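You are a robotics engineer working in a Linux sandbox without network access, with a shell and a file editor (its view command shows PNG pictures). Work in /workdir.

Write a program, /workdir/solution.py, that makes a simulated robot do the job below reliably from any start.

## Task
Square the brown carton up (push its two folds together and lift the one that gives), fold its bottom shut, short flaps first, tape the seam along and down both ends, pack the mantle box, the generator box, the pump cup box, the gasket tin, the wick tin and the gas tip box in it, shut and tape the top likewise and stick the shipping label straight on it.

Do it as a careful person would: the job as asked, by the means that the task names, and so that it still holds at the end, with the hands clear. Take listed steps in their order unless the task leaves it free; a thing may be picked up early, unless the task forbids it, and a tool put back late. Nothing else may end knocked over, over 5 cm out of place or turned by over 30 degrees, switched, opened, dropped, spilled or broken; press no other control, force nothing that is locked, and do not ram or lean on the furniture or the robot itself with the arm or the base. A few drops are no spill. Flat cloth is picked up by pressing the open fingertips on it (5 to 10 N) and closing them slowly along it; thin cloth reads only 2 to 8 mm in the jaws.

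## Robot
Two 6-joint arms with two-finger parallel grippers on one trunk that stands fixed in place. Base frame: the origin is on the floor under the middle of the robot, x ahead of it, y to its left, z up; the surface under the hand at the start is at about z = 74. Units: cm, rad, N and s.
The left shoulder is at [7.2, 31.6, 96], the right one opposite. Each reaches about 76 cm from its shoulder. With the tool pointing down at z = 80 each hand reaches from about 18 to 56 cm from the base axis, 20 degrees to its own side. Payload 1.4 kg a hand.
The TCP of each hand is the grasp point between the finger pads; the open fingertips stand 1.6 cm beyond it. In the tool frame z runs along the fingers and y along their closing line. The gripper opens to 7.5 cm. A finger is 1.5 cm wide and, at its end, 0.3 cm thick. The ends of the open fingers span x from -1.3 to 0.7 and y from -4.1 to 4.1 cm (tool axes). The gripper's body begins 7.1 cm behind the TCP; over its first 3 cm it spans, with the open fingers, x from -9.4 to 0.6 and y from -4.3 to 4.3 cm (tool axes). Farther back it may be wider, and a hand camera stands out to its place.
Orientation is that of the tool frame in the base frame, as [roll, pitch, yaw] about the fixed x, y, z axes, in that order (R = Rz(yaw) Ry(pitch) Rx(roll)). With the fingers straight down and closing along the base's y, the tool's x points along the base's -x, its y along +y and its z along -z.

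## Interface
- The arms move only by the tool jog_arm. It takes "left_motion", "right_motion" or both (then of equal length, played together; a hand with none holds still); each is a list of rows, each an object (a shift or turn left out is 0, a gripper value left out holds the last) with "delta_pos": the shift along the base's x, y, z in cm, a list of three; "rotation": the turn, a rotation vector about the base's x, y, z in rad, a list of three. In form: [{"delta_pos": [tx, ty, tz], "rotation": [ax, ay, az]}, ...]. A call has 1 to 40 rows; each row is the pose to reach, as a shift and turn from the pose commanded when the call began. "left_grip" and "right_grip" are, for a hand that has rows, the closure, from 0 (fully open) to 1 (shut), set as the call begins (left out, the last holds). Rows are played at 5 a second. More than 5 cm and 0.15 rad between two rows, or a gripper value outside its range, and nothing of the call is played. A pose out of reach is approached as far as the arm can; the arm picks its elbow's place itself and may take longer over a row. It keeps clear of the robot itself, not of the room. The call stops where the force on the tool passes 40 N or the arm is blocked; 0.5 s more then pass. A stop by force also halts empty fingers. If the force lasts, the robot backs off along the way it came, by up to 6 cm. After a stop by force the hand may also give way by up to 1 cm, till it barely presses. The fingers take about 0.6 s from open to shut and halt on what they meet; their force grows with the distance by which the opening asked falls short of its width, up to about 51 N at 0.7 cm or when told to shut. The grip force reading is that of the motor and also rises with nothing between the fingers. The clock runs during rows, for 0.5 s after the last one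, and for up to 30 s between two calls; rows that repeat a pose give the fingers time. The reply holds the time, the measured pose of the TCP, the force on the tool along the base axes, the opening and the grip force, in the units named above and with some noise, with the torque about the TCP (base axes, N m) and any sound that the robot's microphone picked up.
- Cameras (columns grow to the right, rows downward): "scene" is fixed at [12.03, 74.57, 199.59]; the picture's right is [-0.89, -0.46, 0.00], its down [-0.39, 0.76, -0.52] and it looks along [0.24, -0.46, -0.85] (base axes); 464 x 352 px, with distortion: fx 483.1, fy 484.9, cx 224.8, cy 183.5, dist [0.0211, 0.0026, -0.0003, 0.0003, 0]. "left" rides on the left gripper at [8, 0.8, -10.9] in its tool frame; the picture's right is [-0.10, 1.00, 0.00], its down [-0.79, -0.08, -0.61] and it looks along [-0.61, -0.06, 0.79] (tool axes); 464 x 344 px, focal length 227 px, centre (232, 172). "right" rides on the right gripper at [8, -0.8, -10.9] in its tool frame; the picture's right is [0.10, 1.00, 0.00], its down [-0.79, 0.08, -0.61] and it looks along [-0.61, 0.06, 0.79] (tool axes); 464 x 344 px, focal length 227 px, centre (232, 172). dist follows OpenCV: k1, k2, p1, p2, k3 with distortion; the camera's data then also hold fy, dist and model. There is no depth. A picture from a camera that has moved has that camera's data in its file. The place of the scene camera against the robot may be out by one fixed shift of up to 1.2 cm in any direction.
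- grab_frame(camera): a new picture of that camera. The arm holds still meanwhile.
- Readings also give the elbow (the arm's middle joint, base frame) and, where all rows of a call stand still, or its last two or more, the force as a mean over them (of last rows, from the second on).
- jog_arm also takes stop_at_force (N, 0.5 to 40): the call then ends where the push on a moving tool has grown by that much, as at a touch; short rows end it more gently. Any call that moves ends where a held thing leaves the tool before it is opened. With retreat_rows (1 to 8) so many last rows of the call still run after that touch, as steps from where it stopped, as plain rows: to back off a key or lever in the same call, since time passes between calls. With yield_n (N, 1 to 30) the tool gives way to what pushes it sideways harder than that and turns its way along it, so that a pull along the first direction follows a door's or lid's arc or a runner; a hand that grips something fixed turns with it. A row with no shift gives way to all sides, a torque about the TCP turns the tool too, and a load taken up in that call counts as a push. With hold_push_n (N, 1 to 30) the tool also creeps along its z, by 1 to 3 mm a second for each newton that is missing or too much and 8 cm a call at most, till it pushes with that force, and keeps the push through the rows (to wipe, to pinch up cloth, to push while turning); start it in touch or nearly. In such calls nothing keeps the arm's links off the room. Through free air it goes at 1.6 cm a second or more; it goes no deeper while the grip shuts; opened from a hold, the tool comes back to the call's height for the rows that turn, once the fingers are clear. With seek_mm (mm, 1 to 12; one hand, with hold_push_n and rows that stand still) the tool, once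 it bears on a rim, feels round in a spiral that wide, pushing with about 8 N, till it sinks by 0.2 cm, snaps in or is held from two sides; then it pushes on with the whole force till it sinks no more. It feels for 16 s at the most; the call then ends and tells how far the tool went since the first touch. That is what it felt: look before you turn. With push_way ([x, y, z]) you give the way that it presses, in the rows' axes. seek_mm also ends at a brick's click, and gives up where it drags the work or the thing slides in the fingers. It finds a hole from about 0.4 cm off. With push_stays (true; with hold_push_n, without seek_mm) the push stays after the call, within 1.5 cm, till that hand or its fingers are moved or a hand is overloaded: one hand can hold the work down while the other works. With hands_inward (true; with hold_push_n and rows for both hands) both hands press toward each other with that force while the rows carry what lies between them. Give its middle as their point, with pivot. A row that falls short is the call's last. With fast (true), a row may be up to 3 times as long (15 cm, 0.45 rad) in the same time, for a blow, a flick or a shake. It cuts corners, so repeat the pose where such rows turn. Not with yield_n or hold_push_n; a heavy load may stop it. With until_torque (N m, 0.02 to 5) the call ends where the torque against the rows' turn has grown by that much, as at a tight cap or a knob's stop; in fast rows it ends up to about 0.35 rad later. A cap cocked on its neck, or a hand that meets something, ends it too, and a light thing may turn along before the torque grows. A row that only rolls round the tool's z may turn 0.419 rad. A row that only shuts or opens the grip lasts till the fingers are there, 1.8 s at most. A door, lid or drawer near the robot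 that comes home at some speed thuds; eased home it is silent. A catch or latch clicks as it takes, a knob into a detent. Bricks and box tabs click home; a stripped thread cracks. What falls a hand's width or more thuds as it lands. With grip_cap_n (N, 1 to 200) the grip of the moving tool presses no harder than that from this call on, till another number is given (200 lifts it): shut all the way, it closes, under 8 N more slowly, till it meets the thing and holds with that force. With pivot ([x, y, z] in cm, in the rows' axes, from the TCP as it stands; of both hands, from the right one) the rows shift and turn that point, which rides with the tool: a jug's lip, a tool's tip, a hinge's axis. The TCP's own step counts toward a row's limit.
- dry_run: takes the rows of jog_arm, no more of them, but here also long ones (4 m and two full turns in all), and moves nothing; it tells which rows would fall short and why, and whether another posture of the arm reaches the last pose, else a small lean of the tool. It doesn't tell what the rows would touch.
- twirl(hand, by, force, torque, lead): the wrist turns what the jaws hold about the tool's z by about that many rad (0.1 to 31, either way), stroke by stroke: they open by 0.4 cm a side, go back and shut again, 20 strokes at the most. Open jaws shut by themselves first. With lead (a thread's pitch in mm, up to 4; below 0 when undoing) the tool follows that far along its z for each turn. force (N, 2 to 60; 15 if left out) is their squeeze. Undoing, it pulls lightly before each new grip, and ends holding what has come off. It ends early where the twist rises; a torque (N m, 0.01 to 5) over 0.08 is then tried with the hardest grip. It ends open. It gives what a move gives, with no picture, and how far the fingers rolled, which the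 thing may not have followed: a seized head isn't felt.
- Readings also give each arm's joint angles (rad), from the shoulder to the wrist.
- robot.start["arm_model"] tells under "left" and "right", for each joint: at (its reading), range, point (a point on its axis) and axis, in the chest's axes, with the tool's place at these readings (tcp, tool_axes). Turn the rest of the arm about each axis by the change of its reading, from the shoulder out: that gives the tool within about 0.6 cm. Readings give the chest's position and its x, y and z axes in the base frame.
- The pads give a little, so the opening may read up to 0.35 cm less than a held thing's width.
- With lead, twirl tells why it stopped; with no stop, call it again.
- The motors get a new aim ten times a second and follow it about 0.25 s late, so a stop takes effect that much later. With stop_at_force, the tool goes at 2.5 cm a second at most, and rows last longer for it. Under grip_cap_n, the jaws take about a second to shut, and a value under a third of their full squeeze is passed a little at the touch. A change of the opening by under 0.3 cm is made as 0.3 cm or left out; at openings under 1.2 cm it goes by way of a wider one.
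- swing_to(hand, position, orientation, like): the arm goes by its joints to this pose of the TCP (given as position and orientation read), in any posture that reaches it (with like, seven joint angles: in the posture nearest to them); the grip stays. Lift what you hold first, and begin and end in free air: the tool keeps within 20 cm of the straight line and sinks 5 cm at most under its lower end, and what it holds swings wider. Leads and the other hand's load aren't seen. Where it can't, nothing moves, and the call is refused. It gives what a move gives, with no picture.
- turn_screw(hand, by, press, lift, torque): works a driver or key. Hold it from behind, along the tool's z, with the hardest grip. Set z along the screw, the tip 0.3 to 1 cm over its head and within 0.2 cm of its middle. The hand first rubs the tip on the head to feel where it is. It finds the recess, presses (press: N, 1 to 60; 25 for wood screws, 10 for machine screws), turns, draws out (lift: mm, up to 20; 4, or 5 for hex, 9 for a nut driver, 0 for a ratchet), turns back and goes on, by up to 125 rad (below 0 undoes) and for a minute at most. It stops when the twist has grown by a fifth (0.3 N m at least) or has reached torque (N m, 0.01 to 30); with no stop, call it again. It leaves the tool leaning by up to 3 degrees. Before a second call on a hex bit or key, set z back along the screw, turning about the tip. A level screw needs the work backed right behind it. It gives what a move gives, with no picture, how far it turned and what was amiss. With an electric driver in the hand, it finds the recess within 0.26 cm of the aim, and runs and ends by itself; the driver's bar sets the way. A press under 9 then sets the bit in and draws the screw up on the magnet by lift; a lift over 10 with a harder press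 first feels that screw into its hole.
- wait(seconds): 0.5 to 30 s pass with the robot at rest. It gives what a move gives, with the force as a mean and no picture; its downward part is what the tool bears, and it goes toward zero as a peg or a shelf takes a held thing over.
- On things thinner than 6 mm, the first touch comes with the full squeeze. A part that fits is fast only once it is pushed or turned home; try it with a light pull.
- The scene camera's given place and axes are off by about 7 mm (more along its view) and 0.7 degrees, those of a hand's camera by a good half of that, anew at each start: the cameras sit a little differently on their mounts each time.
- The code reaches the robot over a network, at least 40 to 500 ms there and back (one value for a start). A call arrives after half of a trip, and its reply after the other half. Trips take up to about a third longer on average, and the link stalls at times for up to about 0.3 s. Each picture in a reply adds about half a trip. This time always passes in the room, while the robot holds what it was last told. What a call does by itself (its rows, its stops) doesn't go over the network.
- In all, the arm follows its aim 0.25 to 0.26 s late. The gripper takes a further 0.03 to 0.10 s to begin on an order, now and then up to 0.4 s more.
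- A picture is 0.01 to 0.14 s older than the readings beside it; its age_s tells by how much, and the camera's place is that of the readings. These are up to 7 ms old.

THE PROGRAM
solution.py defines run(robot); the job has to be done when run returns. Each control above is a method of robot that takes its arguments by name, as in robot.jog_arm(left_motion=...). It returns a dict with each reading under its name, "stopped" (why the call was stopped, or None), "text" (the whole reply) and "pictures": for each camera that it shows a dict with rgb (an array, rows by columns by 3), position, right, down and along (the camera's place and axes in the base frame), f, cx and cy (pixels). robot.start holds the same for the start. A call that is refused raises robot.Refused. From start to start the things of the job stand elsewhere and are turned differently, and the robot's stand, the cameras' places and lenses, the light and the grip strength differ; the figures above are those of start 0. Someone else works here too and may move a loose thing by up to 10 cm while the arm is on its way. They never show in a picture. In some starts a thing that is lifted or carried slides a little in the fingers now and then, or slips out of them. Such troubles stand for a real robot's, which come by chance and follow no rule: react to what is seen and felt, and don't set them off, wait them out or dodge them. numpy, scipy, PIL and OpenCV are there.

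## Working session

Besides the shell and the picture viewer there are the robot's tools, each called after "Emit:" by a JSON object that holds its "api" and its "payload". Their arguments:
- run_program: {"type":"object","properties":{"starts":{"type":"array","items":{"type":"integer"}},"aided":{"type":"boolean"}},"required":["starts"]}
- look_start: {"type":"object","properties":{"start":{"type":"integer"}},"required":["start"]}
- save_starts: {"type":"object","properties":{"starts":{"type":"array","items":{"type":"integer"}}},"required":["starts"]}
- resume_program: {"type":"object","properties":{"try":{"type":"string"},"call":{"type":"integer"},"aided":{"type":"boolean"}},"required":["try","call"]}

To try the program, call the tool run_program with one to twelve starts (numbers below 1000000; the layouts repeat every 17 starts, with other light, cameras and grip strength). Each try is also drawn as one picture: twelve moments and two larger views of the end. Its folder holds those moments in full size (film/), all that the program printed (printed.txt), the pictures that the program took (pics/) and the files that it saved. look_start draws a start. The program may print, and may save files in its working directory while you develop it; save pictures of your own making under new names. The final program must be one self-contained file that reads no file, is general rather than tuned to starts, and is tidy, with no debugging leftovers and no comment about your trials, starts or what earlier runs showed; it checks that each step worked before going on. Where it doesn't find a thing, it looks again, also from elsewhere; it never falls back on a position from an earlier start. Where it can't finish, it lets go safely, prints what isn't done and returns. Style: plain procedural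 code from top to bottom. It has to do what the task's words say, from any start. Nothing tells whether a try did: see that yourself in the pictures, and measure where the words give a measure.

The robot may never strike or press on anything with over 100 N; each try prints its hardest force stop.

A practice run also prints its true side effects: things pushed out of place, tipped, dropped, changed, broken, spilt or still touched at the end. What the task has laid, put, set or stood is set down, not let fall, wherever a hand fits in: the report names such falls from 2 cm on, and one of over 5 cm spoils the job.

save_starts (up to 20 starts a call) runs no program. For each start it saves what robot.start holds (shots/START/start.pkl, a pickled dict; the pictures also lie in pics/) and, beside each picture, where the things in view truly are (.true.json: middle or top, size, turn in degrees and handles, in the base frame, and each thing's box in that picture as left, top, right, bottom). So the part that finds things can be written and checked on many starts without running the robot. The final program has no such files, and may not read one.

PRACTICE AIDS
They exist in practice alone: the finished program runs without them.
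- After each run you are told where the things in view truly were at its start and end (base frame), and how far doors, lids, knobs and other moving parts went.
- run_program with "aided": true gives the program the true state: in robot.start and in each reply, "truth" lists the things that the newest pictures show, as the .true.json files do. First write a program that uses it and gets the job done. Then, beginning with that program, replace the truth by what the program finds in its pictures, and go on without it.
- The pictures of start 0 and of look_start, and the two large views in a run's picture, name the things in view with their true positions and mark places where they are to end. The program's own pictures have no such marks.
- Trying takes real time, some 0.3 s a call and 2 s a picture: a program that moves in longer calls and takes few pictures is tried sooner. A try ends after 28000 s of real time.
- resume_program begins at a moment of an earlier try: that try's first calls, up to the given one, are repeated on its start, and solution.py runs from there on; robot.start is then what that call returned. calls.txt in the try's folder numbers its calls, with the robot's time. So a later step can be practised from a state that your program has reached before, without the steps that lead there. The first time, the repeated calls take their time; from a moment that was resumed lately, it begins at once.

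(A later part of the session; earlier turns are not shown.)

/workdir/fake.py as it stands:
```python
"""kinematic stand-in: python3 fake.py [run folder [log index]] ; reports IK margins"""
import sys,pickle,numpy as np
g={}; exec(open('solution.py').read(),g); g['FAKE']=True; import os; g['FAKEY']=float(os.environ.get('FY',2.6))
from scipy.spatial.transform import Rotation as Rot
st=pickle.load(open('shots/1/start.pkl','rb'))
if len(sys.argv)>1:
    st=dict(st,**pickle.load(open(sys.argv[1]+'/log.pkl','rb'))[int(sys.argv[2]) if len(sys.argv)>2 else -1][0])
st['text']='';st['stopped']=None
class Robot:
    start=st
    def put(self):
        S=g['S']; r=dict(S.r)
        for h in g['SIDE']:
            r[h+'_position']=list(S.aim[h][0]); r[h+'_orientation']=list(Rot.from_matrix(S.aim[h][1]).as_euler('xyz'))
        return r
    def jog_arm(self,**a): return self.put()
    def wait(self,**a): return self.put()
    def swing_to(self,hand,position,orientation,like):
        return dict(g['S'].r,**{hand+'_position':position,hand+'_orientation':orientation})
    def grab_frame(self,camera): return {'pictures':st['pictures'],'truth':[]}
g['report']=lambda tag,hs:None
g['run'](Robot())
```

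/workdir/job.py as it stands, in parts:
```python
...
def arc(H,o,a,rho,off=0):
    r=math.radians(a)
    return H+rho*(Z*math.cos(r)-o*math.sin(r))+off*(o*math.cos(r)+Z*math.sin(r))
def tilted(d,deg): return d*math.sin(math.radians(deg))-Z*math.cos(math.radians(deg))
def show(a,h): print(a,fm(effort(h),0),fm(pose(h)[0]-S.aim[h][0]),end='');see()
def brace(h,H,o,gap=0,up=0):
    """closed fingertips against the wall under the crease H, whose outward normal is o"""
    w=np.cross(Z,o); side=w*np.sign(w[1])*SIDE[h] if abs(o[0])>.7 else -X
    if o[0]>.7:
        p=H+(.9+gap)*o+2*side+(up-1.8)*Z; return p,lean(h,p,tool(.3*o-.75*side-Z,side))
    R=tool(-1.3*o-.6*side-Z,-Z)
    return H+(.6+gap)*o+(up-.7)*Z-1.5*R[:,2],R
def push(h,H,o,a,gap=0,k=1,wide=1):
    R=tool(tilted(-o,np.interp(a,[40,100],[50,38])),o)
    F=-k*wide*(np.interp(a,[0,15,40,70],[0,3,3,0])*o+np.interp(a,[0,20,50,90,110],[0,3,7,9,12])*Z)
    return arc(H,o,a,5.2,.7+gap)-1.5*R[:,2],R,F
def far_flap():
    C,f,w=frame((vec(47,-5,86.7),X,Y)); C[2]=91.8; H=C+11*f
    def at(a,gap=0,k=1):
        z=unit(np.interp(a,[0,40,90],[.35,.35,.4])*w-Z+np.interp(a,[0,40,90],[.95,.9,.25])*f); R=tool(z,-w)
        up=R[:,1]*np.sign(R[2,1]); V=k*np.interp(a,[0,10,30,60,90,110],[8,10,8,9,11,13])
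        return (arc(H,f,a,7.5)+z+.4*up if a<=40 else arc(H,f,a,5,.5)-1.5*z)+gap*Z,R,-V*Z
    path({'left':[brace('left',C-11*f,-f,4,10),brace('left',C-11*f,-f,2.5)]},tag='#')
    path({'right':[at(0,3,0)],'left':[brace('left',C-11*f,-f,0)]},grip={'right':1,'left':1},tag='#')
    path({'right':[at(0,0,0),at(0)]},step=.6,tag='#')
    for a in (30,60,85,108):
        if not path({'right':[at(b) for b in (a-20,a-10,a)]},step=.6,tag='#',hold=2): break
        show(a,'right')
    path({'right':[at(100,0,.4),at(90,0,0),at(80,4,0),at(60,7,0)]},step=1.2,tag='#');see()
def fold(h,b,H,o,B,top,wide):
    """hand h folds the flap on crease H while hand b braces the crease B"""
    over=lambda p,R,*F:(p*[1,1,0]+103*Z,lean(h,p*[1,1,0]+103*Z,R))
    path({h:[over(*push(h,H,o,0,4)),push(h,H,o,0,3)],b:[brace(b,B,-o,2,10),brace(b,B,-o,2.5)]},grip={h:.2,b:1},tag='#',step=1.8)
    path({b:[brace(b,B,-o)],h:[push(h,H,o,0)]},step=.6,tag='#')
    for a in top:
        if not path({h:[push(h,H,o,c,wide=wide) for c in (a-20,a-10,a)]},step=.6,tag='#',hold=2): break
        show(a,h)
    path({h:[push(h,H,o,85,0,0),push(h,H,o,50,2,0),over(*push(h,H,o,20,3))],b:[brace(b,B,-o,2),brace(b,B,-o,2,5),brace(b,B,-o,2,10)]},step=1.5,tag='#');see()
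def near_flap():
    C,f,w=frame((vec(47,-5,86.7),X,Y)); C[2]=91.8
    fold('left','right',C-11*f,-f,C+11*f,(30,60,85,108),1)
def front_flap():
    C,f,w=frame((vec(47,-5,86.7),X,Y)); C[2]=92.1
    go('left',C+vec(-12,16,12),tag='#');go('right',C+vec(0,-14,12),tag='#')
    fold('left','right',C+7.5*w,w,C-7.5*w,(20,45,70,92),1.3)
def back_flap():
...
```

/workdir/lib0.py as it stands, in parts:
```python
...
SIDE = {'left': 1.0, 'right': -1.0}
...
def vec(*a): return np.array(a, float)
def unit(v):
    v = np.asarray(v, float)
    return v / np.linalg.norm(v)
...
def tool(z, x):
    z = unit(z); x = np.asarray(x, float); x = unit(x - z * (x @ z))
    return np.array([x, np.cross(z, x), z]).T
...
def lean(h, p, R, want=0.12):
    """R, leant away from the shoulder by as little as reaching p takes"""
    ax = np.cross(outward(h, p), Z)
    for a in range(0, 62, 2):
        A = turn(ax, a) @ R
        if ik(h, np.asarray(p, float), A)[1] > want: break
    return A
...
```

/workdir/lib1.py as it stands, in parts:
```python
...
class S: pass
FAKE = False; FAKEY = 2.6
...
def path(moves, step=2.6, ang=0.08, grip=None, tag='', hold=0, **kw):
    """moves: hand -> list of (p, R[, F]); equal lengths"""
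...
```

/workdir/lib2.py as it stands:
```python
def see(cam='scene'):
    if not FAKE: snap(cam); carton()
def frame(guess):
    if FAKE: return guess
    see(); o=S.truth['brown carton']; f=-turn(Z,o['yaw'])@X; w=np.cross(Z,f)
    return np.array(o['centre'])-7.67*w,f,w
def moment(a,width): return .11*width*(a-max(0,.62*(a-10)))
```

```bash
cd /workdir; python3 - <<'E'
s=open('job.py').read()
s=s[:s.index('def brace(')]+'''def brace(h,H,o,gap=0,up=0):
    """fingertips against the wall under the crease H, whose outward normal is o"""
    w=np.cross(Z,o); side=w*np.sign(w[1])*SIDE[h] if abs(o[0])>.7 else -X
    if o[0]>.7:
        p=H+(.9+gap)*o+1*side+(up-1.8)*Z; return p,lean(h,p,tool(.25*o-.75*side-Z,side))
    R=tool(-1.3*o-.6*side-Z,-Z) if o[0]<-.7 else tool(-1.5*o-Z,-Z)
    p=H+(.5+gap)*o+(up-1)*Z-1.5*R[:,2]
    return p,lean(h,p,R)
def push(h,H,o,a,gap=0,k=1,wide=1):
    R=tool(tilted(-o,np.interp(a,[40,100],[50,38])),o)
    if wide>1: R=tool(R[:,2]+.35*X,o)
    F=-k*wide*(np.interp(a,[0,15,40,70],[0,3,3,0])*o+np.interp(a,[0,20,50,90,110],[0,2,4,5,8])*Z)
    return arc(H,o,a,5.2,.7+gap)-1.5*R[:,2],R,F
def park(C,hs=SIDE):
    P={h:C*[1,1,0]+vec(-3,19*SIDE[h],103) for h in hs}
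    path({h:[(P[h],lean(h,P[h],tool(vec(.4,-.5*SIDE[h],-1),SIDE[h]*Y)))] for h in hs},tag='#',step=3,ang=.12)
def far_flap():
    C,f,w=frame((vec(47,-5,86.7),X,Y)); C[2]=91.8; H=C+11*f
    def at(a,gap=0,k=1):
        z=unit(np.interp(a,[0,40,90],[.35,.35,.4])*w-Z+np.interp(a,[0,40,90],[.95,.9,.25])*f); R=tool(z,-w)
        up=R[:,1]*np.sign(R[2,1]); V=k*np.interp(a,[0,10,30,60,90,110],[7,8,6,5,6,9])
        return (arc(H,f,a,7.5)+z+.4*up if a<=40 else arc(H,f,a,5,.5)-1.5*z)+gap*Z,R,-V*Z
    path({'left':[brace('left',C-11*f,-f,4,10),brace('left',C-11*f,-f,2.5)]},tag='#')
    path({'right':[at(0,3,0)],'left':[brace('left',C-11*f,-f,0)]},grip={'right':1,'left':1},tag='#')
    path({'right':[at(0,0,0),at(0)]},step=.6,tag='#')
    for a in (30,60,90,125):
        if not path({'right':[at(b) for b in (a-20,a-10,a)]},step=.6,tag='#',hold=2): break
        show(a,'right')
    path({'right':[at(100,0,.4),at(90,0,0),at(80,4,0),at(60,10,0)],'left':[brace('left',C-11*f,-f,g,u) for g,u in ((1,0),(2,0),(4,5),(4,11))]},step=1.5,tag='#')
    park(C)
def fold(h,b,C,o,half,top,wide):
    """hand h folds the flap on the side o while hand b braces the opposite wall"""
    H,B=C+half*o,C-half*o
    over=lambda p,R,*F:(p*[1,1,0]+103*Z,lean(h,p*[1,1,0]+103*Z,R))
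    path({h:[over(*push(h,H,o,0,4,0,wide)),push(h,H,o,0,3,0,wide)],b:[brace(b,B,-o,2.5,11),brace(b,B,-o,2.5)]},grip={h:.3 if wide==1 else 1,b:1 if wide==1 else .2},tag='#',step=2)
    path({b:[brace(b,B,-o)],h:[push(h,H,o,0,0,0,wide)]},step=.6,tag='#')
    for a in top:
        if not path({h:[push(h,H,o,c,wide=wide) for c in (a-20,a-10,a)]},step=.6,tag='#',hold=2): break
        show(a,h)
    path({h:[push(h,H,o,85,0,0,wide),push(h,H,o,50,2,0,wide),over(*push(h,H,o,20,3,0,wide))],b:[brace(b,B,-o,1),brace(b,B,-o,2.5,2),brace(b,B,-o,2.5,11)]},step=1.5,tag='#')
    park(C)
def near_flap():
    C,f,w=frame((vec(47,-5,86.7),X,Y)); C[2]=91.8
    fold('right','left',C,-f,11,(30,60,90,125),1)
def front_flap():
    C,f,w=frame((vec(47,-5,86.7),X,Y)); C[2]=92.1
    fold('left','right',C,w,7.5,(20,45,70,100),1.4)
def back_flap():
    C,f,w=frame((vec(47,-5,86.7),X,Y)); C[2]=92.1
    fold('right','left',C,-w,7.5,(20,45,70,100),1.4);see()
STAGES=[hook,square,stand,true_up,far_flap,near_flap,front_flap,back_flap]
'''
s=s.replace("def show(a,h): print(a,","def show(a,h):\n    if not FAKE: print(a,")
open('job.py','w').write(s)
E
python3 mk.py runs/058_start1 true_up
```

```text
-- far_flap 33
CLOSE -0.2 pair 03 call 35 row 8/9 [34.7 -4.6 91.5] [56.2 -5.5 93.5]
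CLOSE -0.3 pair 03 call 36 row 0/11 [34.7 -4.6 91.5] [55.6 -5.6 93.3]
CLOSE 0.9 pair 03 call 37 row 0/9 [34.7 -4.6 91.5] [52.5 -5.6 93.6]
CLOSE 1.3 pair 03 call 39 row 6/9 [34.7 -4.6 91.5] [50.5 -7.1 85.5]
CLOSE 1.7 pair 03 call 40 row 14/15 [30.3 -4.6 103.5] [53.0 -5.4 106.9]
-- near_flap 42
CLOSE 1.2 pair 34 call 46 row 5/8 [58.6 -4.1 90.4] [38.9 -5.9 91.2]
CLOSE 1.4 pair 34 call 47 row 0/9 [58.6 -4.1 90.4] [38.8 -6.0 90.5]
CLOSE 1.5 pair 34 call 48 row 4/15 [60.2 -3.9 89.6] [40.2 -4.8 94.9]
-- front_flap 50
-- back_flap 58
resume call 33
```

Emit:
{"api": "resume_program", "payload": {"try": "runs/058_start1", "call": 33, "aided": true}}

```text
start 1: the program ran to its end; ended at 188 s after 54 calls; force stops 0; side effects: none; picture: runs/063_start1/film.png
truly, at the start (base frame, cm): brown carton middle [51.4, 10.1, 74.2], turned -88.0 degrees; mantle box middle [43.4, 39.2, 76.7], turned 67.0 degrees; brown carton inside top [46.9, 9.9, 81.8], turned -88.0 degrees; generator box middle [63.7, 32.1, 76.4], turned 68.0 degrees; pump cup box middle [47.1, 49.1, 76.6], turned 72.0 degrees; gasket tin middle [53.0, 35.1, 76.4], turned 67.0 degrees; wick tin middle [56.9, 45.4, 76.8], turned 72.0 degrees; gas tip box middle [67.6, 42.4, 76.5], turned 72.0 degrees; shipping label middle [54.4, -39.9, 82.7], turned -89.0 degrees; brown carton back bottom flap middle [43.0, -5.2, 75.1], turned to 0.0 degrees (shut 90.0, open 0.0); brown carton front bottom flap middle [42.5, 9.8, 74.2], turned to 0.0 degrees (shut 90.0, open 0.0); brown carton left bottom flap middle [42.8, 13.3, 74.8], turned to 0.0 degrees (shut 90.0, open 0.0); brown carton back wall middle [51.9, -4.9, 75.1], turned to 178.0 degrees (shut 90.0, open 0.0); brown carton left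 wall middle [51.3, 13.6, 74.8], turned to 2.0 degrees (shut 90.0, open 0.0); brown carton back top flap middle [60.7, -4.7, 75.1], turned to 0.0 degrees (shut 90.0, open 0.0); red tape gun middle [53.5, -24.4, 78.1], turned 1.0 degrees
truly, at the end (base frame, cm): brown carton middle [48.5, 2.7, 86.6], turned -171.0 degrees; mantle box middle [43.4, 39.2, 76.7], turned 67.0 degrees; generator box middle [63.7, 32.1, 76.4], turned 68.0 degrees; pump cup box middle [47.1, 49.1, 76.6], turned 72.0 degrees; gasket tin middle [53.0, 35.1, 76.4], turned 67.0 degrees; wick tin middle [56.9, 45.4, 76.8], turned 72.0 degrees; gas tip box middle [67.6, 42.4, 76.5], turned 72.0 degrees; shipping label middle [54.4, -39.9, 82.7], turned -89.0 degrees; brown carton front bottom flap middle [48.5, 2.8, 95.5], turned to -1.2 degrees (shut 90.0, open 0.0); brown carton back bottom flap middle [50.0, -12.3, 95.5], turned to 4.7 degrees (shut 90.0, open 0.0); brown carton right bottom flap middle [38.3, -6.6, 95.1], turned to 1.0 degrees (shut 90.0, open 0.0); brown carton left bottom flap middle [56.8, -3.6, 92.8], turned to 67.7 degrees (shut 90.0, open 0.0); brown carton back wall middle [50.1, -12.6, 86.6], turned to 93.2 degrees (shut 90.0, open 0.0); brown carton right wall middle [38.2, -6.6, 86.6], turned to 86.8 degrees (shut 90.0, open 0.0); brown carton left wall middle [60.4, -3.3, 86.6], turned to 86.8 degrees (shut 90.0, open 0.0); red tape gun middle [53.5, -24.4, 78.1], turned 1.0 degrees
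truly, parts that move: brown carton back bottom flap turns from 90 (shut) to 0 (open) degrees: 0 at the start, -6.4 to 18.8 on the way, 4.7 at the end; brown carton front bottom flap turns from 90 (shut) to 0 (open) degrees: 0 at the start, -6 to 12.3 on the way, -1.2 at the end; brown carton left bottom flap turns from 90 (shut) to 0 (open) degrees: 0 at the start, -0.8 to 122.9 on the way, 67.7 at the end; brown carton back wall turns from 90 (shut) to 0 (open) degrees: 178 at the start, 86.5 to 178 on the way, 93.2 at the end; brown carton left wall turns from 90 (shut) to 0 (open) degrees: 2 at the start, 2 to 93.5 on the way, 86.8 at the end; brown carton back top flap turns from 90 (shut) to 0 (open) degrees: 0 at the start, -0.6 to 16.5 on the way, 16.5 at the end; brown carton right bottom flap turns from 90 (shut) to 0 (open) degrees: -1.3 at the start, -1.3 to 11.5 on the way, 1 at the end; brown carton right wall turns from 90 (shut) to 0 (open) degrees: 93.5 at the start, 85.3 to 93.5 on the way, 86.8 at the end
-- far_flap 33
   T 34 bbf=-6 rw=94 lw=94 | carton [43.8 2.2 86.6] y-176 t90
30 [-3 -1 -4] [0.6 0.1 0.9]   T 39 lbf=25 rw=90 bbf=-6 lw=90 | carton [43.9 1.5 86.6] y-173 t90
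60 [-2 -0 -4] [0.4 0.1 0.0]   T 41 lbf=56 rw=90 bbf=-6 lw=90 | carton [43.9 1.5 86.6] y-173 t90
90 [-2 -1 -2] [0.3 0.0 -0.8]   T 43 lbf=93 rw=90 lw=90 bbf=-6 | carton [43.8 1.5 86.6] y-173 t90
125 [1 1 -8] [-1.3 -0.6 -1.3]   T 45 lbf=123 rw=90 lw=90 bbf=-6 | carton [43.2 1.2 86.6] y-173 t90
-- near_flap 47
   T 48 bbf=-6 rw=87 lbf=68 | carton [45.0 1.4 86.6] y-173 t90
30 [4 1 -1] [-1.1 -0.5 -1.6]   T 52 rbf=8 lw=87 lbf=68 rw=87 bbf=-6 | carton [45.6 1.1 86.7] y-169 t90
60 [4 1 -1] [-2.9 -1.4 -3.0]   T 54 rbf=6 lbf=68 lw=87 rw=87 | carton [46.1 1.2 86.6] y-168 t90
90 [7 2 -10] [-3.3 -1.1 -1.2]   T 56 rbf=12 lbf=68 lw=87 rw=87 | carton [46.8 1.5 86.6] y-167 t90
125 [12 3 -22] [-2.7 -0.7 1.1]   T 58 rbf=10 lbf=68 lw=87 rw=87 | carton [47.1 1.9 86.6] y-168 t90
-- front_flap 60
   T 61 bbf=-6 lbf=68 rw=87 | carton [47.5 2.2 86.6] y-170 t90 | gun [53.5 -24.4 78.1] y1 t0
20 [0 -3 -1] [-0.8 0.4 -1.7]   T 65 fbf=7 bbf=-6 lbf=68 lw=90 | carton [46.9 1.6 87.2] y-170 t92
45 [0 -5 -0] [-1.9 2.5 -4.6]   T 67 bbf=-6 lbf=68 rw=88 | carton [47.5 1.4 87.5] y-170 t93
70 [4 -4 -5] [-2.6 3.5 -3.8]   T 69 bbf=-6 fbf=9 lbf=68 rw=91 btf=11 | carton [47.0 0.5 86.7] y-170 t90
100 [6 -5 -12] [-2.0 3.3 -1.3]   T 71 bbf=-6 fbf=12 lbf=68 btf=16 rw=92 | carton [47.1 -0.4 86.6] y-171 t91
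-- back_flap 73
   T 74 bbf=-4 rw=88 lbf=68 | carton [47.7 0.3 86.6] y-170 t90 | gun [53.5 -24.4 78.1] y1 t0
20 [1 5 -3] [-0.6 -0.5 -1.1]   T 78 bbf=3 lbf=68 lw=88 | carton [47.7 0.7 86.6] y-170 t86
45 [0 7 -3] [-0.7 -2.1 -2.3]   T 80 lbf=68 rw=88 | carton [47.6 1.2 86.6] y-170 t85
70 [2 6 -9] [-0.6 -3.6 -2.4]   T 82 bbf=14 lbf=68 ftf=8 rw=87 | carton [47.7 1.6 86.6] y-170 t89
100 [7 8 -21] [-0.7 -3.9 -0.2]   T 84 fbf=-6 bbf=19 lbf=68 rw=85 ftf=9 | carton [48.1 2.1 86.6] y-170 t90
   T 87 bbf=5 lbf=68 rw=87 lw=87 | carton [48.5 2.7 86.6] y-171 t90
```

```bash
cd /workdir; python3 - <<'E'
s=open('job.py').read()
s=s.replace("""    F=-k*wide*(np.interp(a,[0,15,40,70],[0,3,3,0])*o+np.interp(a,[0,20,50,90,110],[0,2,4,5,8])*Z)
    return arc(H,o,a,5.2,.7+gap)-1.5*R[:,2],R,F""","""    F=-k*wide*(np.interp(a,[0,15,30,60,90],[0,6.5,6,2.5,0])*o+np.interp(a,[0,15,50,90,110,125],[0,3,3.5,4,6,9])*Z)
    return arc(H,o,a,np.interp(a,[20,70],[6,5.2]),.6+gap)-1.5*R[:,2],R,F""")
s=s.replace("""        if not path({h:[push(h,H,o,c,wide=wide) for c in (a-20,a-10,a)]},step=.6,tag='#',hold=2): break""",
"""        L=[push(h,H,o,c,wide=wide) for c in np.linspace(last,a,4)[1:]]; last=a
        if not path({h:L,b:[brace(b,B,-o)+(-.8*o*(l[2]@o),) for l in L]},step=.6,tag='#',hold=2): break""")
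s=s.replace("    for a in top:","    last=0\n    for a in top:")
s=s.replace("(30,60,90,125),1)","(15,30,60,90,125),1)").replace("(20,45,70,100)","(15,30,60,100)")
open('job.py','w').write(s)
E
python3 mk.py runs/063_start1 far_flap
```

```text
-- near_flap 47
CLOSE 0.6 pair 34 call 49 row 5/8 [55.3 -4.8 88.8] [37.6 -5.2 98.8]
CLOSE -0.2 pair 34 call 50 row 2/5 [55.6 -4.7 88.9] [38.8 -5.3 97.9]
CLOSE 0.1 pair 34 call 51 row 0/8 [55.9 -4.7 89.0] [38.9 -5.4 97.2]
CLOSE 0.6 pair 34 call 52 row 0/8 [57.6 -4.3 89.8] [39.4 -5.6 94.2]
CLOSE 1.0 pair 34 call 53 row 0/8 [58.6 -4.1 90.4] [39.1 -5.8 90.8]
CLOSE 1.5 pair 34 call 54 row 4/15 [60.2 -3.9 89.6] [40.2 -4.8 94.8]
-- front_flap 56
CLOSE 1.0 pair 44 call 58 row 5/8 [44.2 -0.8 97.7] [46.2 -11.5 93.4]
CLOSE -0.0 pair 44 call 59 row 2/5 [44.1 -1.8 96.8] [46.3 -11.7 93.3]
CLOSE -0.1 pair 44 call 60 row 0/8 [44.1 -1.8 96.1] [46.3 -11.9 93.2]
-- back_flap 64
CLOSE 0.9 pair 44 call 66 row 5/8 [46.4 1.3 93.1] [44.1 -9.4 97.4]
CLOSE -0.3 pair 44 call 67 row 2/5 [46.5 1.5 92.9] [43.9 -8.4 96.2]
CLOSE -0.2 pair 44 call 68 row 0/8 [46.6 1.8 92.8] [43.9 -8.4 95.7]
CLOSE 1.7 pair 44 call 69 row 0/9 [47.0 3.1 92.1] [44.5 -8.5 93.1]
resume call 47
```

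Emit:
{"api": "resume_program", "payload": {"try": "runs/063_start1", "call": 47, "aided": true}}

```text
start 1: the program ran to its end; ended at 194 s after 42 calls; force stops 0; side effects: none; picture: runs/064_start1/film.png
truly, at the start (base frame, cm): brown carton middle [51.4, 10.1, 74.2], turned -88.0 degrees; mantle box middle [43.4, 39.2, 76.7], turned 67.0 degrees; brown carton inside top [46.9, 9.9, 81.8], turned -88.0 degrees; generator box middle [63.7, 32.1, 76.4], turned 68.0 degrees; pump cup box middle [47.1, 49.1, 76.6], turned 72.0 degrees; gasket tin middle [53.0, 35.1, 76.4], turned 67.0 degrees; wick tin middle [56.9, 45.4, 76.8], turned 72.0 degrees; gas tip box middle [67.6, 42.4, 76.5], turned 72.0 degrees; shipping label middle [54.4, -39.9, 82.7], turned -89.0 degrees; brown carton back bottom flap middle [43.0, -5.2, 75.1], turned to 0.0 degrees (shut 90.0, open 0.0); brown carton front bottom flap middle [42.5, 9.8, 74.2], turned to 0.0 degrees (shut 90.0, open 0.0); brown carton left bottom flap middle [42.8, 13.3, 74.8], turned to 0.0 degrees (shut 90.0, open 0.0); brown carton back wall middle [51.9, -4.9, 75.1], turned to 178.0 degrees (shut 90.0, open 0.0); brown carton left wall middle [51.3, 13.6, 74.8], turned to 2.0 degrees (shut 90.0, open 0.0); brown carton back top flap middle [60.7, -4.7, 75.1], turned to 0.0 degrees (shut 90.0, open 0.0); red tape gun middle [53.5, -24.4, 78.1], turned 1.0 degrees
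truly, at the end (base frame, cm): brown carton middle [39.7, 2.1, 86.6], turned -165.0 degrees; mantle box middle [43.4, 39.2, 76.7], turned 67.0 degrees; generator box middle [63.7, 32.1, 76.4], turned 68.0 degrees; pump cup box middle [47.1, 49.1, 76.6], turned 72.0 degrees; gasket tin middle [53.0, 35.1, 76.4], turned 67.0 degrees; wick tin middle [56.9, 45.4, 76.8], turned 72.0 degrees; gas tip box middle [67.6, 42.4, 76.5], turned 72.0 degrees; shipping label middle [54.4, -39.9, 82.7], turned -89.0 degrees; brown carton front bottom flap middle [39.7, 2.0, 95.5], turned to 1.5 degrees (shut 90.0, open 0.0); brown carton back bottom flap middle [43.0, -12.8, 95.5], turned to 1.6 degrees (shut 90.0, open 0.0); brown carton left bottom flap middle [48.7, -3.3, 92.8], turned to 67.2 degrees (shut 90.0, open 0.0); brown carton back wall middle [43.0, -12.9, 86.6], turned to 92.2 degrees (shut 90.0, open 0.0); brown carton right bottom flap middle [33.9, -7.4, 92.9], turned to 65.7 degrees (shut 90.0, open 0.0); brown carton left wall middle [52.2, -2.6, 86.6], turned to 87.8 degrees (shut 90.0, open 0.0); brown carton right wall middle [30.5, -8.2, 86.6], turned to 87.8 degrees (shut 90.0, open 0.0); brown carton front top flap middle [39.8, 1.7, 77.8], turned to 5.9 degrees (shut 90.0, open 0.0)
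truly, parts that move: brown carton back bottom flap turns from 90 (shut) to 0 (open) degrees: 0 at the start, -6.4 to 7 on the way, 1.6 at the end; brown carton front bottom flap turns from 90 (shut) to 0 (open) degrees: 0 at the start, -0.1 to 7.1 on the way, 1.5 at the end; brown carton left bottom flap turns from 90 (shut) to 0 (open) degrees: 0 at the start, -0.8 to 122.9 on the way, 67.2 at the end; brown carton back wall turns from 90 (shut) to 0 (open) degrees: 178 at the start, 86.5 to 178 on the way, 92.2 at the end; brown carton left wall turns from 90 (shut) to 0 (open) degrees: 2 at the start, 2 to 93.5 on the way, 87.8 at the end; brown carton back top flap turns from 90 (shut) to 0 (open) degrees: 0 at the start, -0.9 to 18.8 on the way, 5.3 at the end; brown carton right bottom flap turns from 90 (shut) to 0 (open) degrees: -1.3 at the start, -1.3 to 123.2 on the way, 65.7 at the end; brown carton right wall turns from 90 (shut) to 0 (open) degrees: 93.5 at the start, 87.2 to 93.5 on the way, 87.8 at the end
-- near_flap 47
   T 48 bbf=-6 rw=87 lbf=68 | carton [45.0 1.4 86.6] y-173 t90
15 [4 1 -2] [0.2 -0.2 -0.4]   T 52 rbf=19 lw=87 lbf=68 rw=87 bbf=-6 | carton [44.6 1.0 86.6] y-170 t90
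30 [4 1 -2] [0.2 -0.1 -0.4]   T 54 rbf=32 lw=87 lbf=68 rw=87 bbf=-6 | carton [44.6 1.0 86.6] y-170 t90
60 [2 0 -3] [0.1 -0.1 -0.1]   T 56 rbf=58 lw=87 lbf=68 rw=87 bbf=-6 | carton [44.6 1.0 86.6] y-170 t90
90 [-1 0 -3] [0.1 -0.0 0.0]   T 58 rbf=86 lw=87 lbf=68 rw=87 bbf=-6 | carton [44.6 1.0 86.6] y-170 t90
125 [-1 -0 -2] [-1.7 -1.3 -2.6]   T 60 rbf=123 lw=87 rw=87 lbf=67 bbf=-6 | carton [39.8 0.1 86.6] y-168 t90
-- front_flap 62
   T 63 bbf=-6 rbf=66 lbf=67 rw=87 lw=87 | carton [39.6 0.1 86.6] y-169 t90
15 [4 -9 -6] [-0.2 -0.1 0.3]   T 67 bbf=-6 fbf=7 lbf=68 rbf=66 lw=90 | carton [39.8 -0.2 87.4] y-170 t93
30 [4 -9 -7] [0.3 -0.4 1.6]   T 69 fbf=7 lbf=68 rbf=66 lw=90 | carton [40.3 -1.1 88.4] y-171 t97
60 [5 -9 -11] [1.1 0.7 2.8]   T 71 fbf=7 rbf=66 lbf=68 btf=17 rw=90 | carton [41.9 -2.5 87.3] y-172 t94
100 [5 -9 -17] [2.9 2.0 5.2]   T 73 fbf=7 rbf=66 lbf=68 btf=19 rw=90 | carton [44.3 -2.7 86.6] y-174 t92
-- back_flap 75
   T 76 bbf=-4 rbf=66 lbf=68 rw=90 lw=90 | carton [40.2 -0.3 86.6] y-164 t90
15 [-1 9 -4] [-0.7 -0.5 -1.1]   T 80 bbf=7 rbf=66 lbf=68 rw=90 | carton [40.2 -0.2 86.6] y-165 t88
30 [-2 11 -4] [-0.2 -1.4 -1.3]   T 82 bbf=7 rbf=66 lbf=68 rw=90 lw=90 | carton [40.1 0.1 86.6] y-165 t86
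60 [3 12 -13] [0.5 -3.1 -1.0]   T 84 bbf=7 rbf=66 lbf=68 ftf=3 rw=90 lw=90 | carton [40.0 0.5 86.6] y-164 t86
100 [10 11 -26] [0.8 -4.0 1.6]   T 86 bbf=7 rbf=66 lbf=68 ftf=18 rw=90 lw=90 | carton [39.7 1.9 86.2] y-164 t89
   T 89 lbf=67 rbf=66 lw=88 rw=88 ftf=6 | carton [39.7 2.1 86.6] y-165 t90
```

```bash
cd /workdir
ls runs/058_start1 runs/057_start1; grep -h "lbf" runs/058_start1/printed.txt runs/057_start1/printed.txt | cut -c1-150
```

```text
runs/057_start1:
calls.txt
film
film.png
log.pkl
pics
printed.txt
solution.py

runs/058_start1:
calls.txt
film
film.png
log.pkl
pics
printed.txt
solution.py
states.pkl
   T 40 lbf=20 lw=92 bbf=-6 bw=88 ltf=-1 rbf=-1 | carton [43.8 2.1 86.6] y-176 t90
   T 42 lbf=64 bbf=-6 lw=92 bw=88 rbf=-1 ltf=-1 | carton [43.8 2.1 86.6] y-176 t90
   T 44 lbf=89 lw=92 bbf=-6 bw=88 ltf=-1 rbf=-1 | carton [42.5 1.5 86.6] y-176 t90
   T 46 lbf=111 lw=92 bw=88 bbf=-6 ltf=-1 | carton [41.8 1.1 86.6] y-176 t90
   T 48 lbf=124 lw=92 bw=88 bbf=-7 ltf=-1 btf=1 | carton [41.7 1.0 86.6] y-176 t90
   T 50 lbf=128 lw=92 bw=88 bbf=-10 ltf=-1 btf=1 | carton [41.7 1.0 86.6] y-176 t90
   T 52 lbf=130 bw=88 lw=92 bbf=-17 ltf=-1 btf=-2 | carton [41.7 1.4 86.7] y-176 t90
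   T 54 lbf=76 bbf=-7 lw=87 bw=93 rbf=-1 ltf=-1 | carton [44.9 2.5 86.6] y-171 t90
   T 8 lbf=1 rbf=-2 lw=91 rw=91 bbf=-6 bw=89 | carton [45.3 2.6 86.6] y179 t90
   T 10 lbf=40 rbf=7 lw=87 rw=87 bbf=-6 bw=93 | carton [46.6 2.3 86.6] y179 t90
   T 13 bbf=-6 rbf=4 lbf=18 fbf=-1 bw=94 rw=86 lw=86 | carton [48.2 1.6 86.6] y169 t90
```

View /workdir/runs/064_start1/film.png

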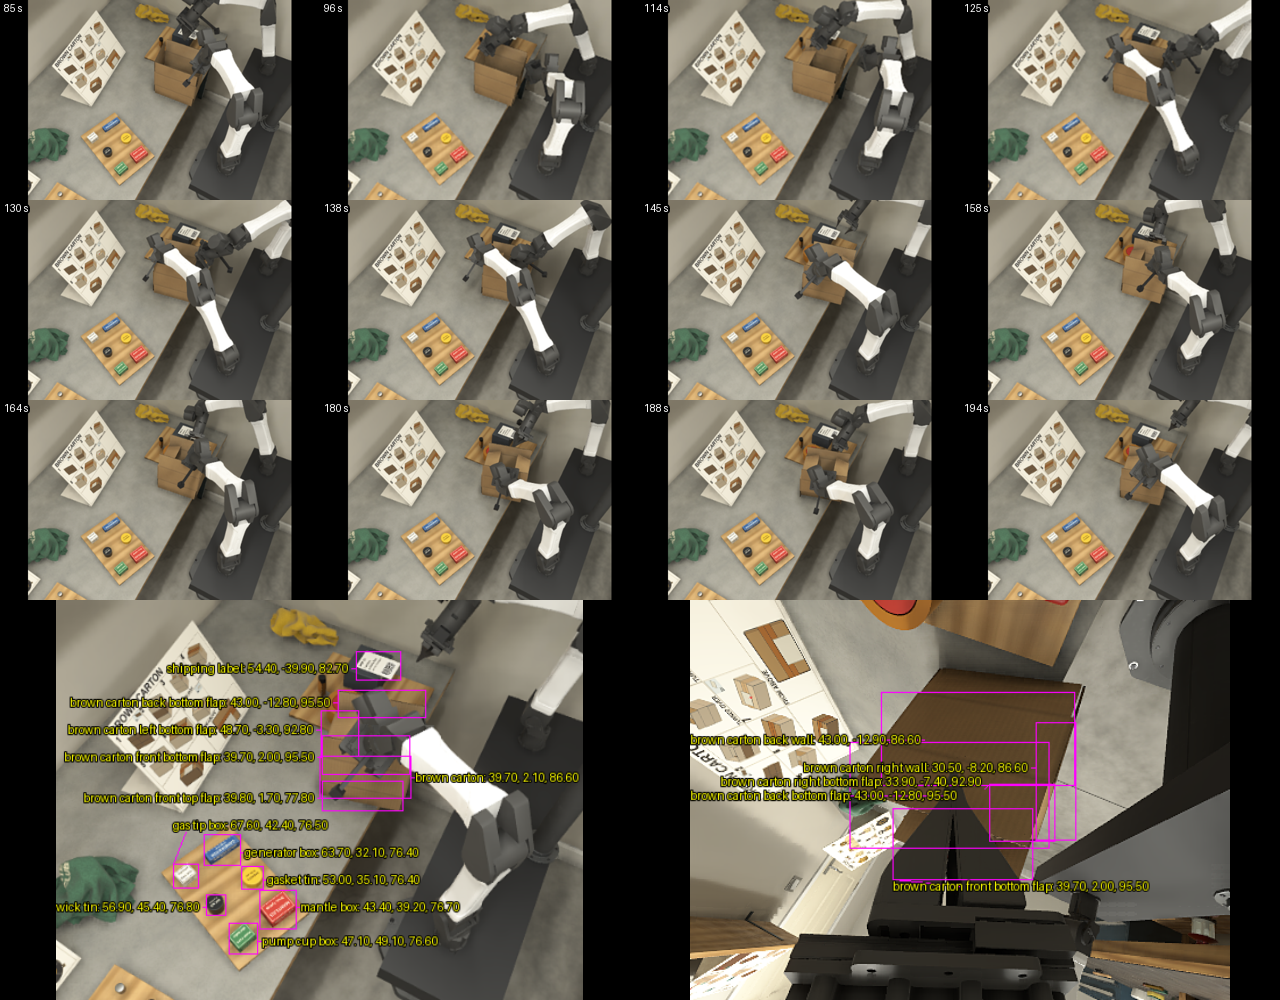

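```bash
cd /workdir; cp job.py job_a.py; python3 - <<'E'
s=open('job.py').read()
s=s.replace("R=tool(tilted(-o,np.interp(a,[40,100],[50,38])),o)","R=tool(tilted(-o,np.interp(a,[40,90,125],[50,35,15])),o)")
s=s.replace("[0,3,3.5,4,6,9]","[0,3,3.5,4,4.5,5]")
s=s.replace("""    path({h:[push(h,H,o,85,0,0,wide),""","""    for T,a,k in ((.5,120,1),(.5,120,1),(25,120,1),(.5,140,1.5),(25,140,1.5)):
        path({h:[push(h,H,o,c,0,k) for c in (90,105,a)]},step=.6,tag='#',hold=2)
        S.r=S.robot.wait(seconds=T); S.n+=1; show(('held',T),h)
        path({h:[push(h,H,o,100,0,.5),push(h,H,o,80,0,0),push(h,H,o,55,.5,0)]},step=.6,tag='#',hold=2); show('free',h)
    path({h:[push(h,H,o,55,0,0,wide),""").replace("(15,30,60,90,125),1)","(15,30,60,90),1)")
open('job.py','w').write(s)
E
python3 mk.py runs/063_start1 far_flap near_flap | grep -v CLOSE
```

```text
-- near_flap 47
resume call 47
```

Emit:
{"api": "resume_program", "payload": {"try": "runs/063_start1", "call": 47, "aided": true}}

```text
start 1: the program ran to its end; ended at 236 s after 38 calls; force stops 0; side effects: none; picture: runs/065_start1/film.png
truly, at the start (base frame, cm): brown carton middle [51.4, 10.1, 74.2], turned -88.0 degrees; mantle box middle [43.4, 39.2, 76.7], turned 67.0 degrees; brown carton inside top [46.9, 9.9, 81.8], turned -88.0 degrees; generator box middle [63.7, 32.1, 76.4], turned 68.0 degrees; pump cup box middle [47.1, 49.1, 76.6], turned 72.0 degrees; gasket tin middle [53.0, 35.1, 76.4], turned 67.0 degrees; wick tin middle [56.9, 45.4, 76.8], turned 72.0 degrees; gas tip box middle [67.6, 42.4, 76.5], turned 72.0 degrees; shipping label middle [54.4, -39.9, 82.7], turned -89.0 degrees; brown carton back bottom flap middle [43.0, -5.2, 75.1], turned to 0.0 degrees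 (shut 90.0, open 0.0); brown carton front bottom flap middle [42.5, 9.8, 74.2], turned to 0.0 degrees (shut 90.0, open 0.0); brown carton left bottom flap middle [42.8, 13.3, 74.8], turned to 0.0 degrees (shut 90.0, open 0.0); brown carton back wall middle [51.9, -4.9, 75.1], turned to 178.0 degrees (shut 90.0, open 0.0); brown carton left wall middle [51.3, 13.6, 74.8], turned to 2.0 degrees (shut 90.0, open 0.0); brown carton back top flap middle [60.7, -4.7, 75.1], turned to 0.0 degrees (shut 90.0, open 0.0); red tape gun middle [53.5, -24.4, 78.1], turned 1.0 degrees
truly, at the end (base frame, cm): brown carton middle [38.7, 0.3, 86.6], turned -172.0 degrees; mantle box middle [43.4, 39.2, 76.7], turned 67.0 degrees; generator box middle [63.7, 32.1, 76.4], turned 68.0 degrees; pump cup box middle [47.1, 49.1, 76.6], turned 72.0 degrees; gasket tin middle [53.0, 35.1, 76.4], turned 67.0 degrees; wick tin middle [56.9, 45.4, 76.8], turned 72.0 degrees; gas tip box middle [67.6, 42.4, 76.5], turned 72.0 degrees; shipping label middle [54.4, -39.9, 82.7], turned -89.0 degrees; brown carton back bottom flap middle [40.3, -15.4, 95.5], turned to -6.3 degrees (shut 90.0, open 0.0); brown carton front bottom flap middle [38.7, 0.3, 95.5], turned to 0.1 degrees (shut 90.0, open 0.0); brown carton back wall middle [40.3, -15.0, 86.6], turned to 92.6 degrees (shut 90.0, open 0.0); brown carton left bottom flap middle [47.0, -6.1, 92.8], turned to 67.6 degrees (shut 90.0, open 0.0); brown carton right bottom flap middle [32.2, -8.6, 91.6], turned to 85.9 degrees (shut 90.0, open 0.0); brown carton left wall middle [50.5, -5.7, 86.6], turned to 87.4 degrees (shut 90.0, open 0.0); brown carton right wall middle [28.4, -9.0, 86.6], turned to 87.4 degrees (shut 90.0, open 0.0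); brown carton back top flap middle [40.3, -15.0, 77.8], turned to 0.4 degrees (shut 90.0, open 0.0)
truly, parts that move: brown carton back bottom flap turns from 90 (shut) to 0 (open) degrees: 0 at the start, -6.3 to 0 on the way, -6.3 at the end; brown carton front bottom flap turns from 90 (shut) to 0 (open) degrees: 0 at the start, 0 to 0.1 on the way, 0.1 at the end; brown carton left bottom flap turns from 90 (shut) to 0 (open) degrees: 0 at the start, 0 to 68 on the way, 67.6 at the end; brown carton back wall turns from 90 (shut) to 0 (open) degrees: 178 at the start, 92.6 to 178 on the way, 92.6 at the end; brown carton left wall turns from 90 (shut) to 0 (open) degrees: 2 at the start, 2 to 87.5 on the way, 87.4 at the end; brown carton back top flap turns from 90 (shut) to 0 (open) degrees: 0 at the start, 0 to 0.4 on the way, 0.4 at the end; brown carton right bottom flap turns from 90 (shut) to 0 (open) degrees: -1.3 at the start, -1.3 to 117.9 on the way, 85.9 at the end; brown carton right wall turns from 90 (shut) to 0 (open) degrees: 87.4 at the start, 87.2 to 87.5 on the way, 87.4 at the end
-- near_flap 47
   T 48 bbf=-6 rw=87 lbf=68 | carton [45.0 1.4 86.6] y-173 t90
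15 [5 1 -2] [0.1 -0.2 -0.5]   T 52 rbf=18 lw=87 lbf=68 rw=87 bbf=-6 | carton [44.6 0.8 86.6] y-170 t90
30 [5 1 -3] [0.2 -0.1 -0.4]   T 54 rbf=32 lw=87 lbf=68 rw=87 bbf=-6 | carton [44.6 0.8 86.6] y-170 t90
60 [1 0 -2] [0.2 -0.1 -0.1]   T 56 rbf=58 lw=87 lbf=68 rw=87 bbf=-6 | carton [44.6 0.8 86.6] y-170 t90
90 [-1 -0 -2] [0.2 -0.0 -0.0]   T 58 rbf=86 lw=87 lbf=68 rw=87 bbf=-6 | carton [44.6 0.8 86.6] y-170 t90
('held', 0.5) [-1 -0 -1] [0.2 -0.1 -0.5]   T 61 rbf=117 lw=87 lbf=68 rw=87 bbf=-6 | carton [44.4 0.8 86.6] y-170 t90
free [-1 -1 1] [-0.1 -0.1 -0.0]   T 63 rbf=65 lw=88 lbf=68 rw=88 bbf=-6 | carton [44.3 0.8 86.6] y-170 t90
('held', 0.5) [-1 -0 -2] [0.1 -0.3 -0.6]   T 66 rbf=118 lw=87 lbf=68 rw=87 bbf=-6 | carton [44.3 0.8 86.6] y-170 t90
free [-1 -1 1] [-0.1 -0.1 -0.1]   T 68 rbf=69 lw=87 lbf=68 rw=87 bbf=-6 | carton [44.1 0.8 86.6] y-171 t90
('held', 25) [-1 -0 -1] [0.2 -0.2 -0.7]   T 71 rbf=118 lw=87 lbf=68 rw=87 bbf=-6 | carton [44.1 0.8 86.6] y-171 t90
free [0 -0 0] [-0.1 -0.0 0.0]   T 73 rbf=70 lw=87 lbf=68 bbf=-6 rw=87 | carton [43.5 0.8 86.6] y-171 t90
('held', 0.5) [-0 -0 -1] [-0.8 -0.5 -1.4]   T 76 rbf=84 lw=87 rw=87 lbf=68 bbf=-6 | carton [38.7 0.1 86.6] y-171 t90
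free [-0 -0 1] [-0.1 -0.1 -0.1]   T 78 rbf=71 lw=87 bbf=-6 lbf=68 rw=87 | carton [38.6 0.2 86.6] y-171 t90
('held', 25) [0 0 -1] [-0.8 -0.6 -1.3]   T 81 rbf=86 lw=87 rw=87 lbf=68 bbf=-6 | carton [38.7 0.3 86.6] y-172 t90
free [-0 -0 0] [-0.1 -0.0 -0.0]   T 83 rbf=86 lw=87 bbf=-6 lbf=68 rw=87 | carton [38.7 0.3 86.6] y-172 t90
```

```bash
cd /workdir; ls runs/065_start1/pics/*.png | tail -6; python3 - <<'E'
import cv2,numpy as np,glob
o=[]
for f in sorted(glob.glob('runs/065_start1/pics/*scene.png'))[-3:]+[sorted(glob.glob('runs/065_start1/film/*'))[-1]]:
    a=cv2.imread(f)[40:200,230:390]; o.append(cv2.resize(a,None,fx=2.4,fy=2.4,interpolation=cv2.INTER_CUBIC))
cv2.imwrite('v/m.png',np.hstack(o))
E
```

```text
runs/065_start1/pics/094_scene.png
runs/065_start1/pics/096_scene.png
runs/065_start1/pics/099_scene.png
runs/065_start1/pics/101_scene.png
runs/065_start1/pics/105_scene.png
runs/065_start1/pics/107_scene.png
```

View /workdir/v/m.png

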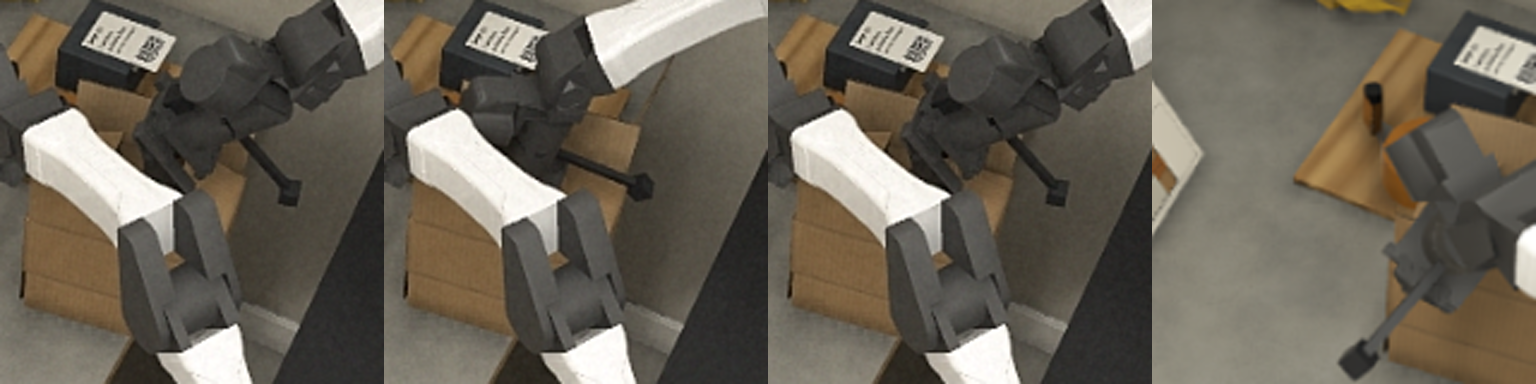

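```bash
cd /workdir; python3 - <<'E'
s=open('job.py').read()
s=s.replace("((.5,120,1),(.5,120,1),(25,120,1),(.5,140,1.5),(25,140,1.5))","((25,90,1),(.5,118,1),(25,88,.7),(25,95,.7),(.5,118,1),(.5,118,1),(.5,118,1),(.5,122,1.6),(.5,122,2.2))")
s=s.replace("for c in (90,105,a)]","for c in (75,(75+a)/2,a)]").replace("[push(h,H,o,100,0,.5),push(h,H,o,80,0,0),","[push(h,H,o,a-10,0,.5),push(h,H,o,75,0,0),")
open('job.py','w').write(s)
E
python3 mk.py runs/063_start1 far_flap near_flap | grep -v CLOSE
```

```text
-- near_flap 47
resume call 47
```

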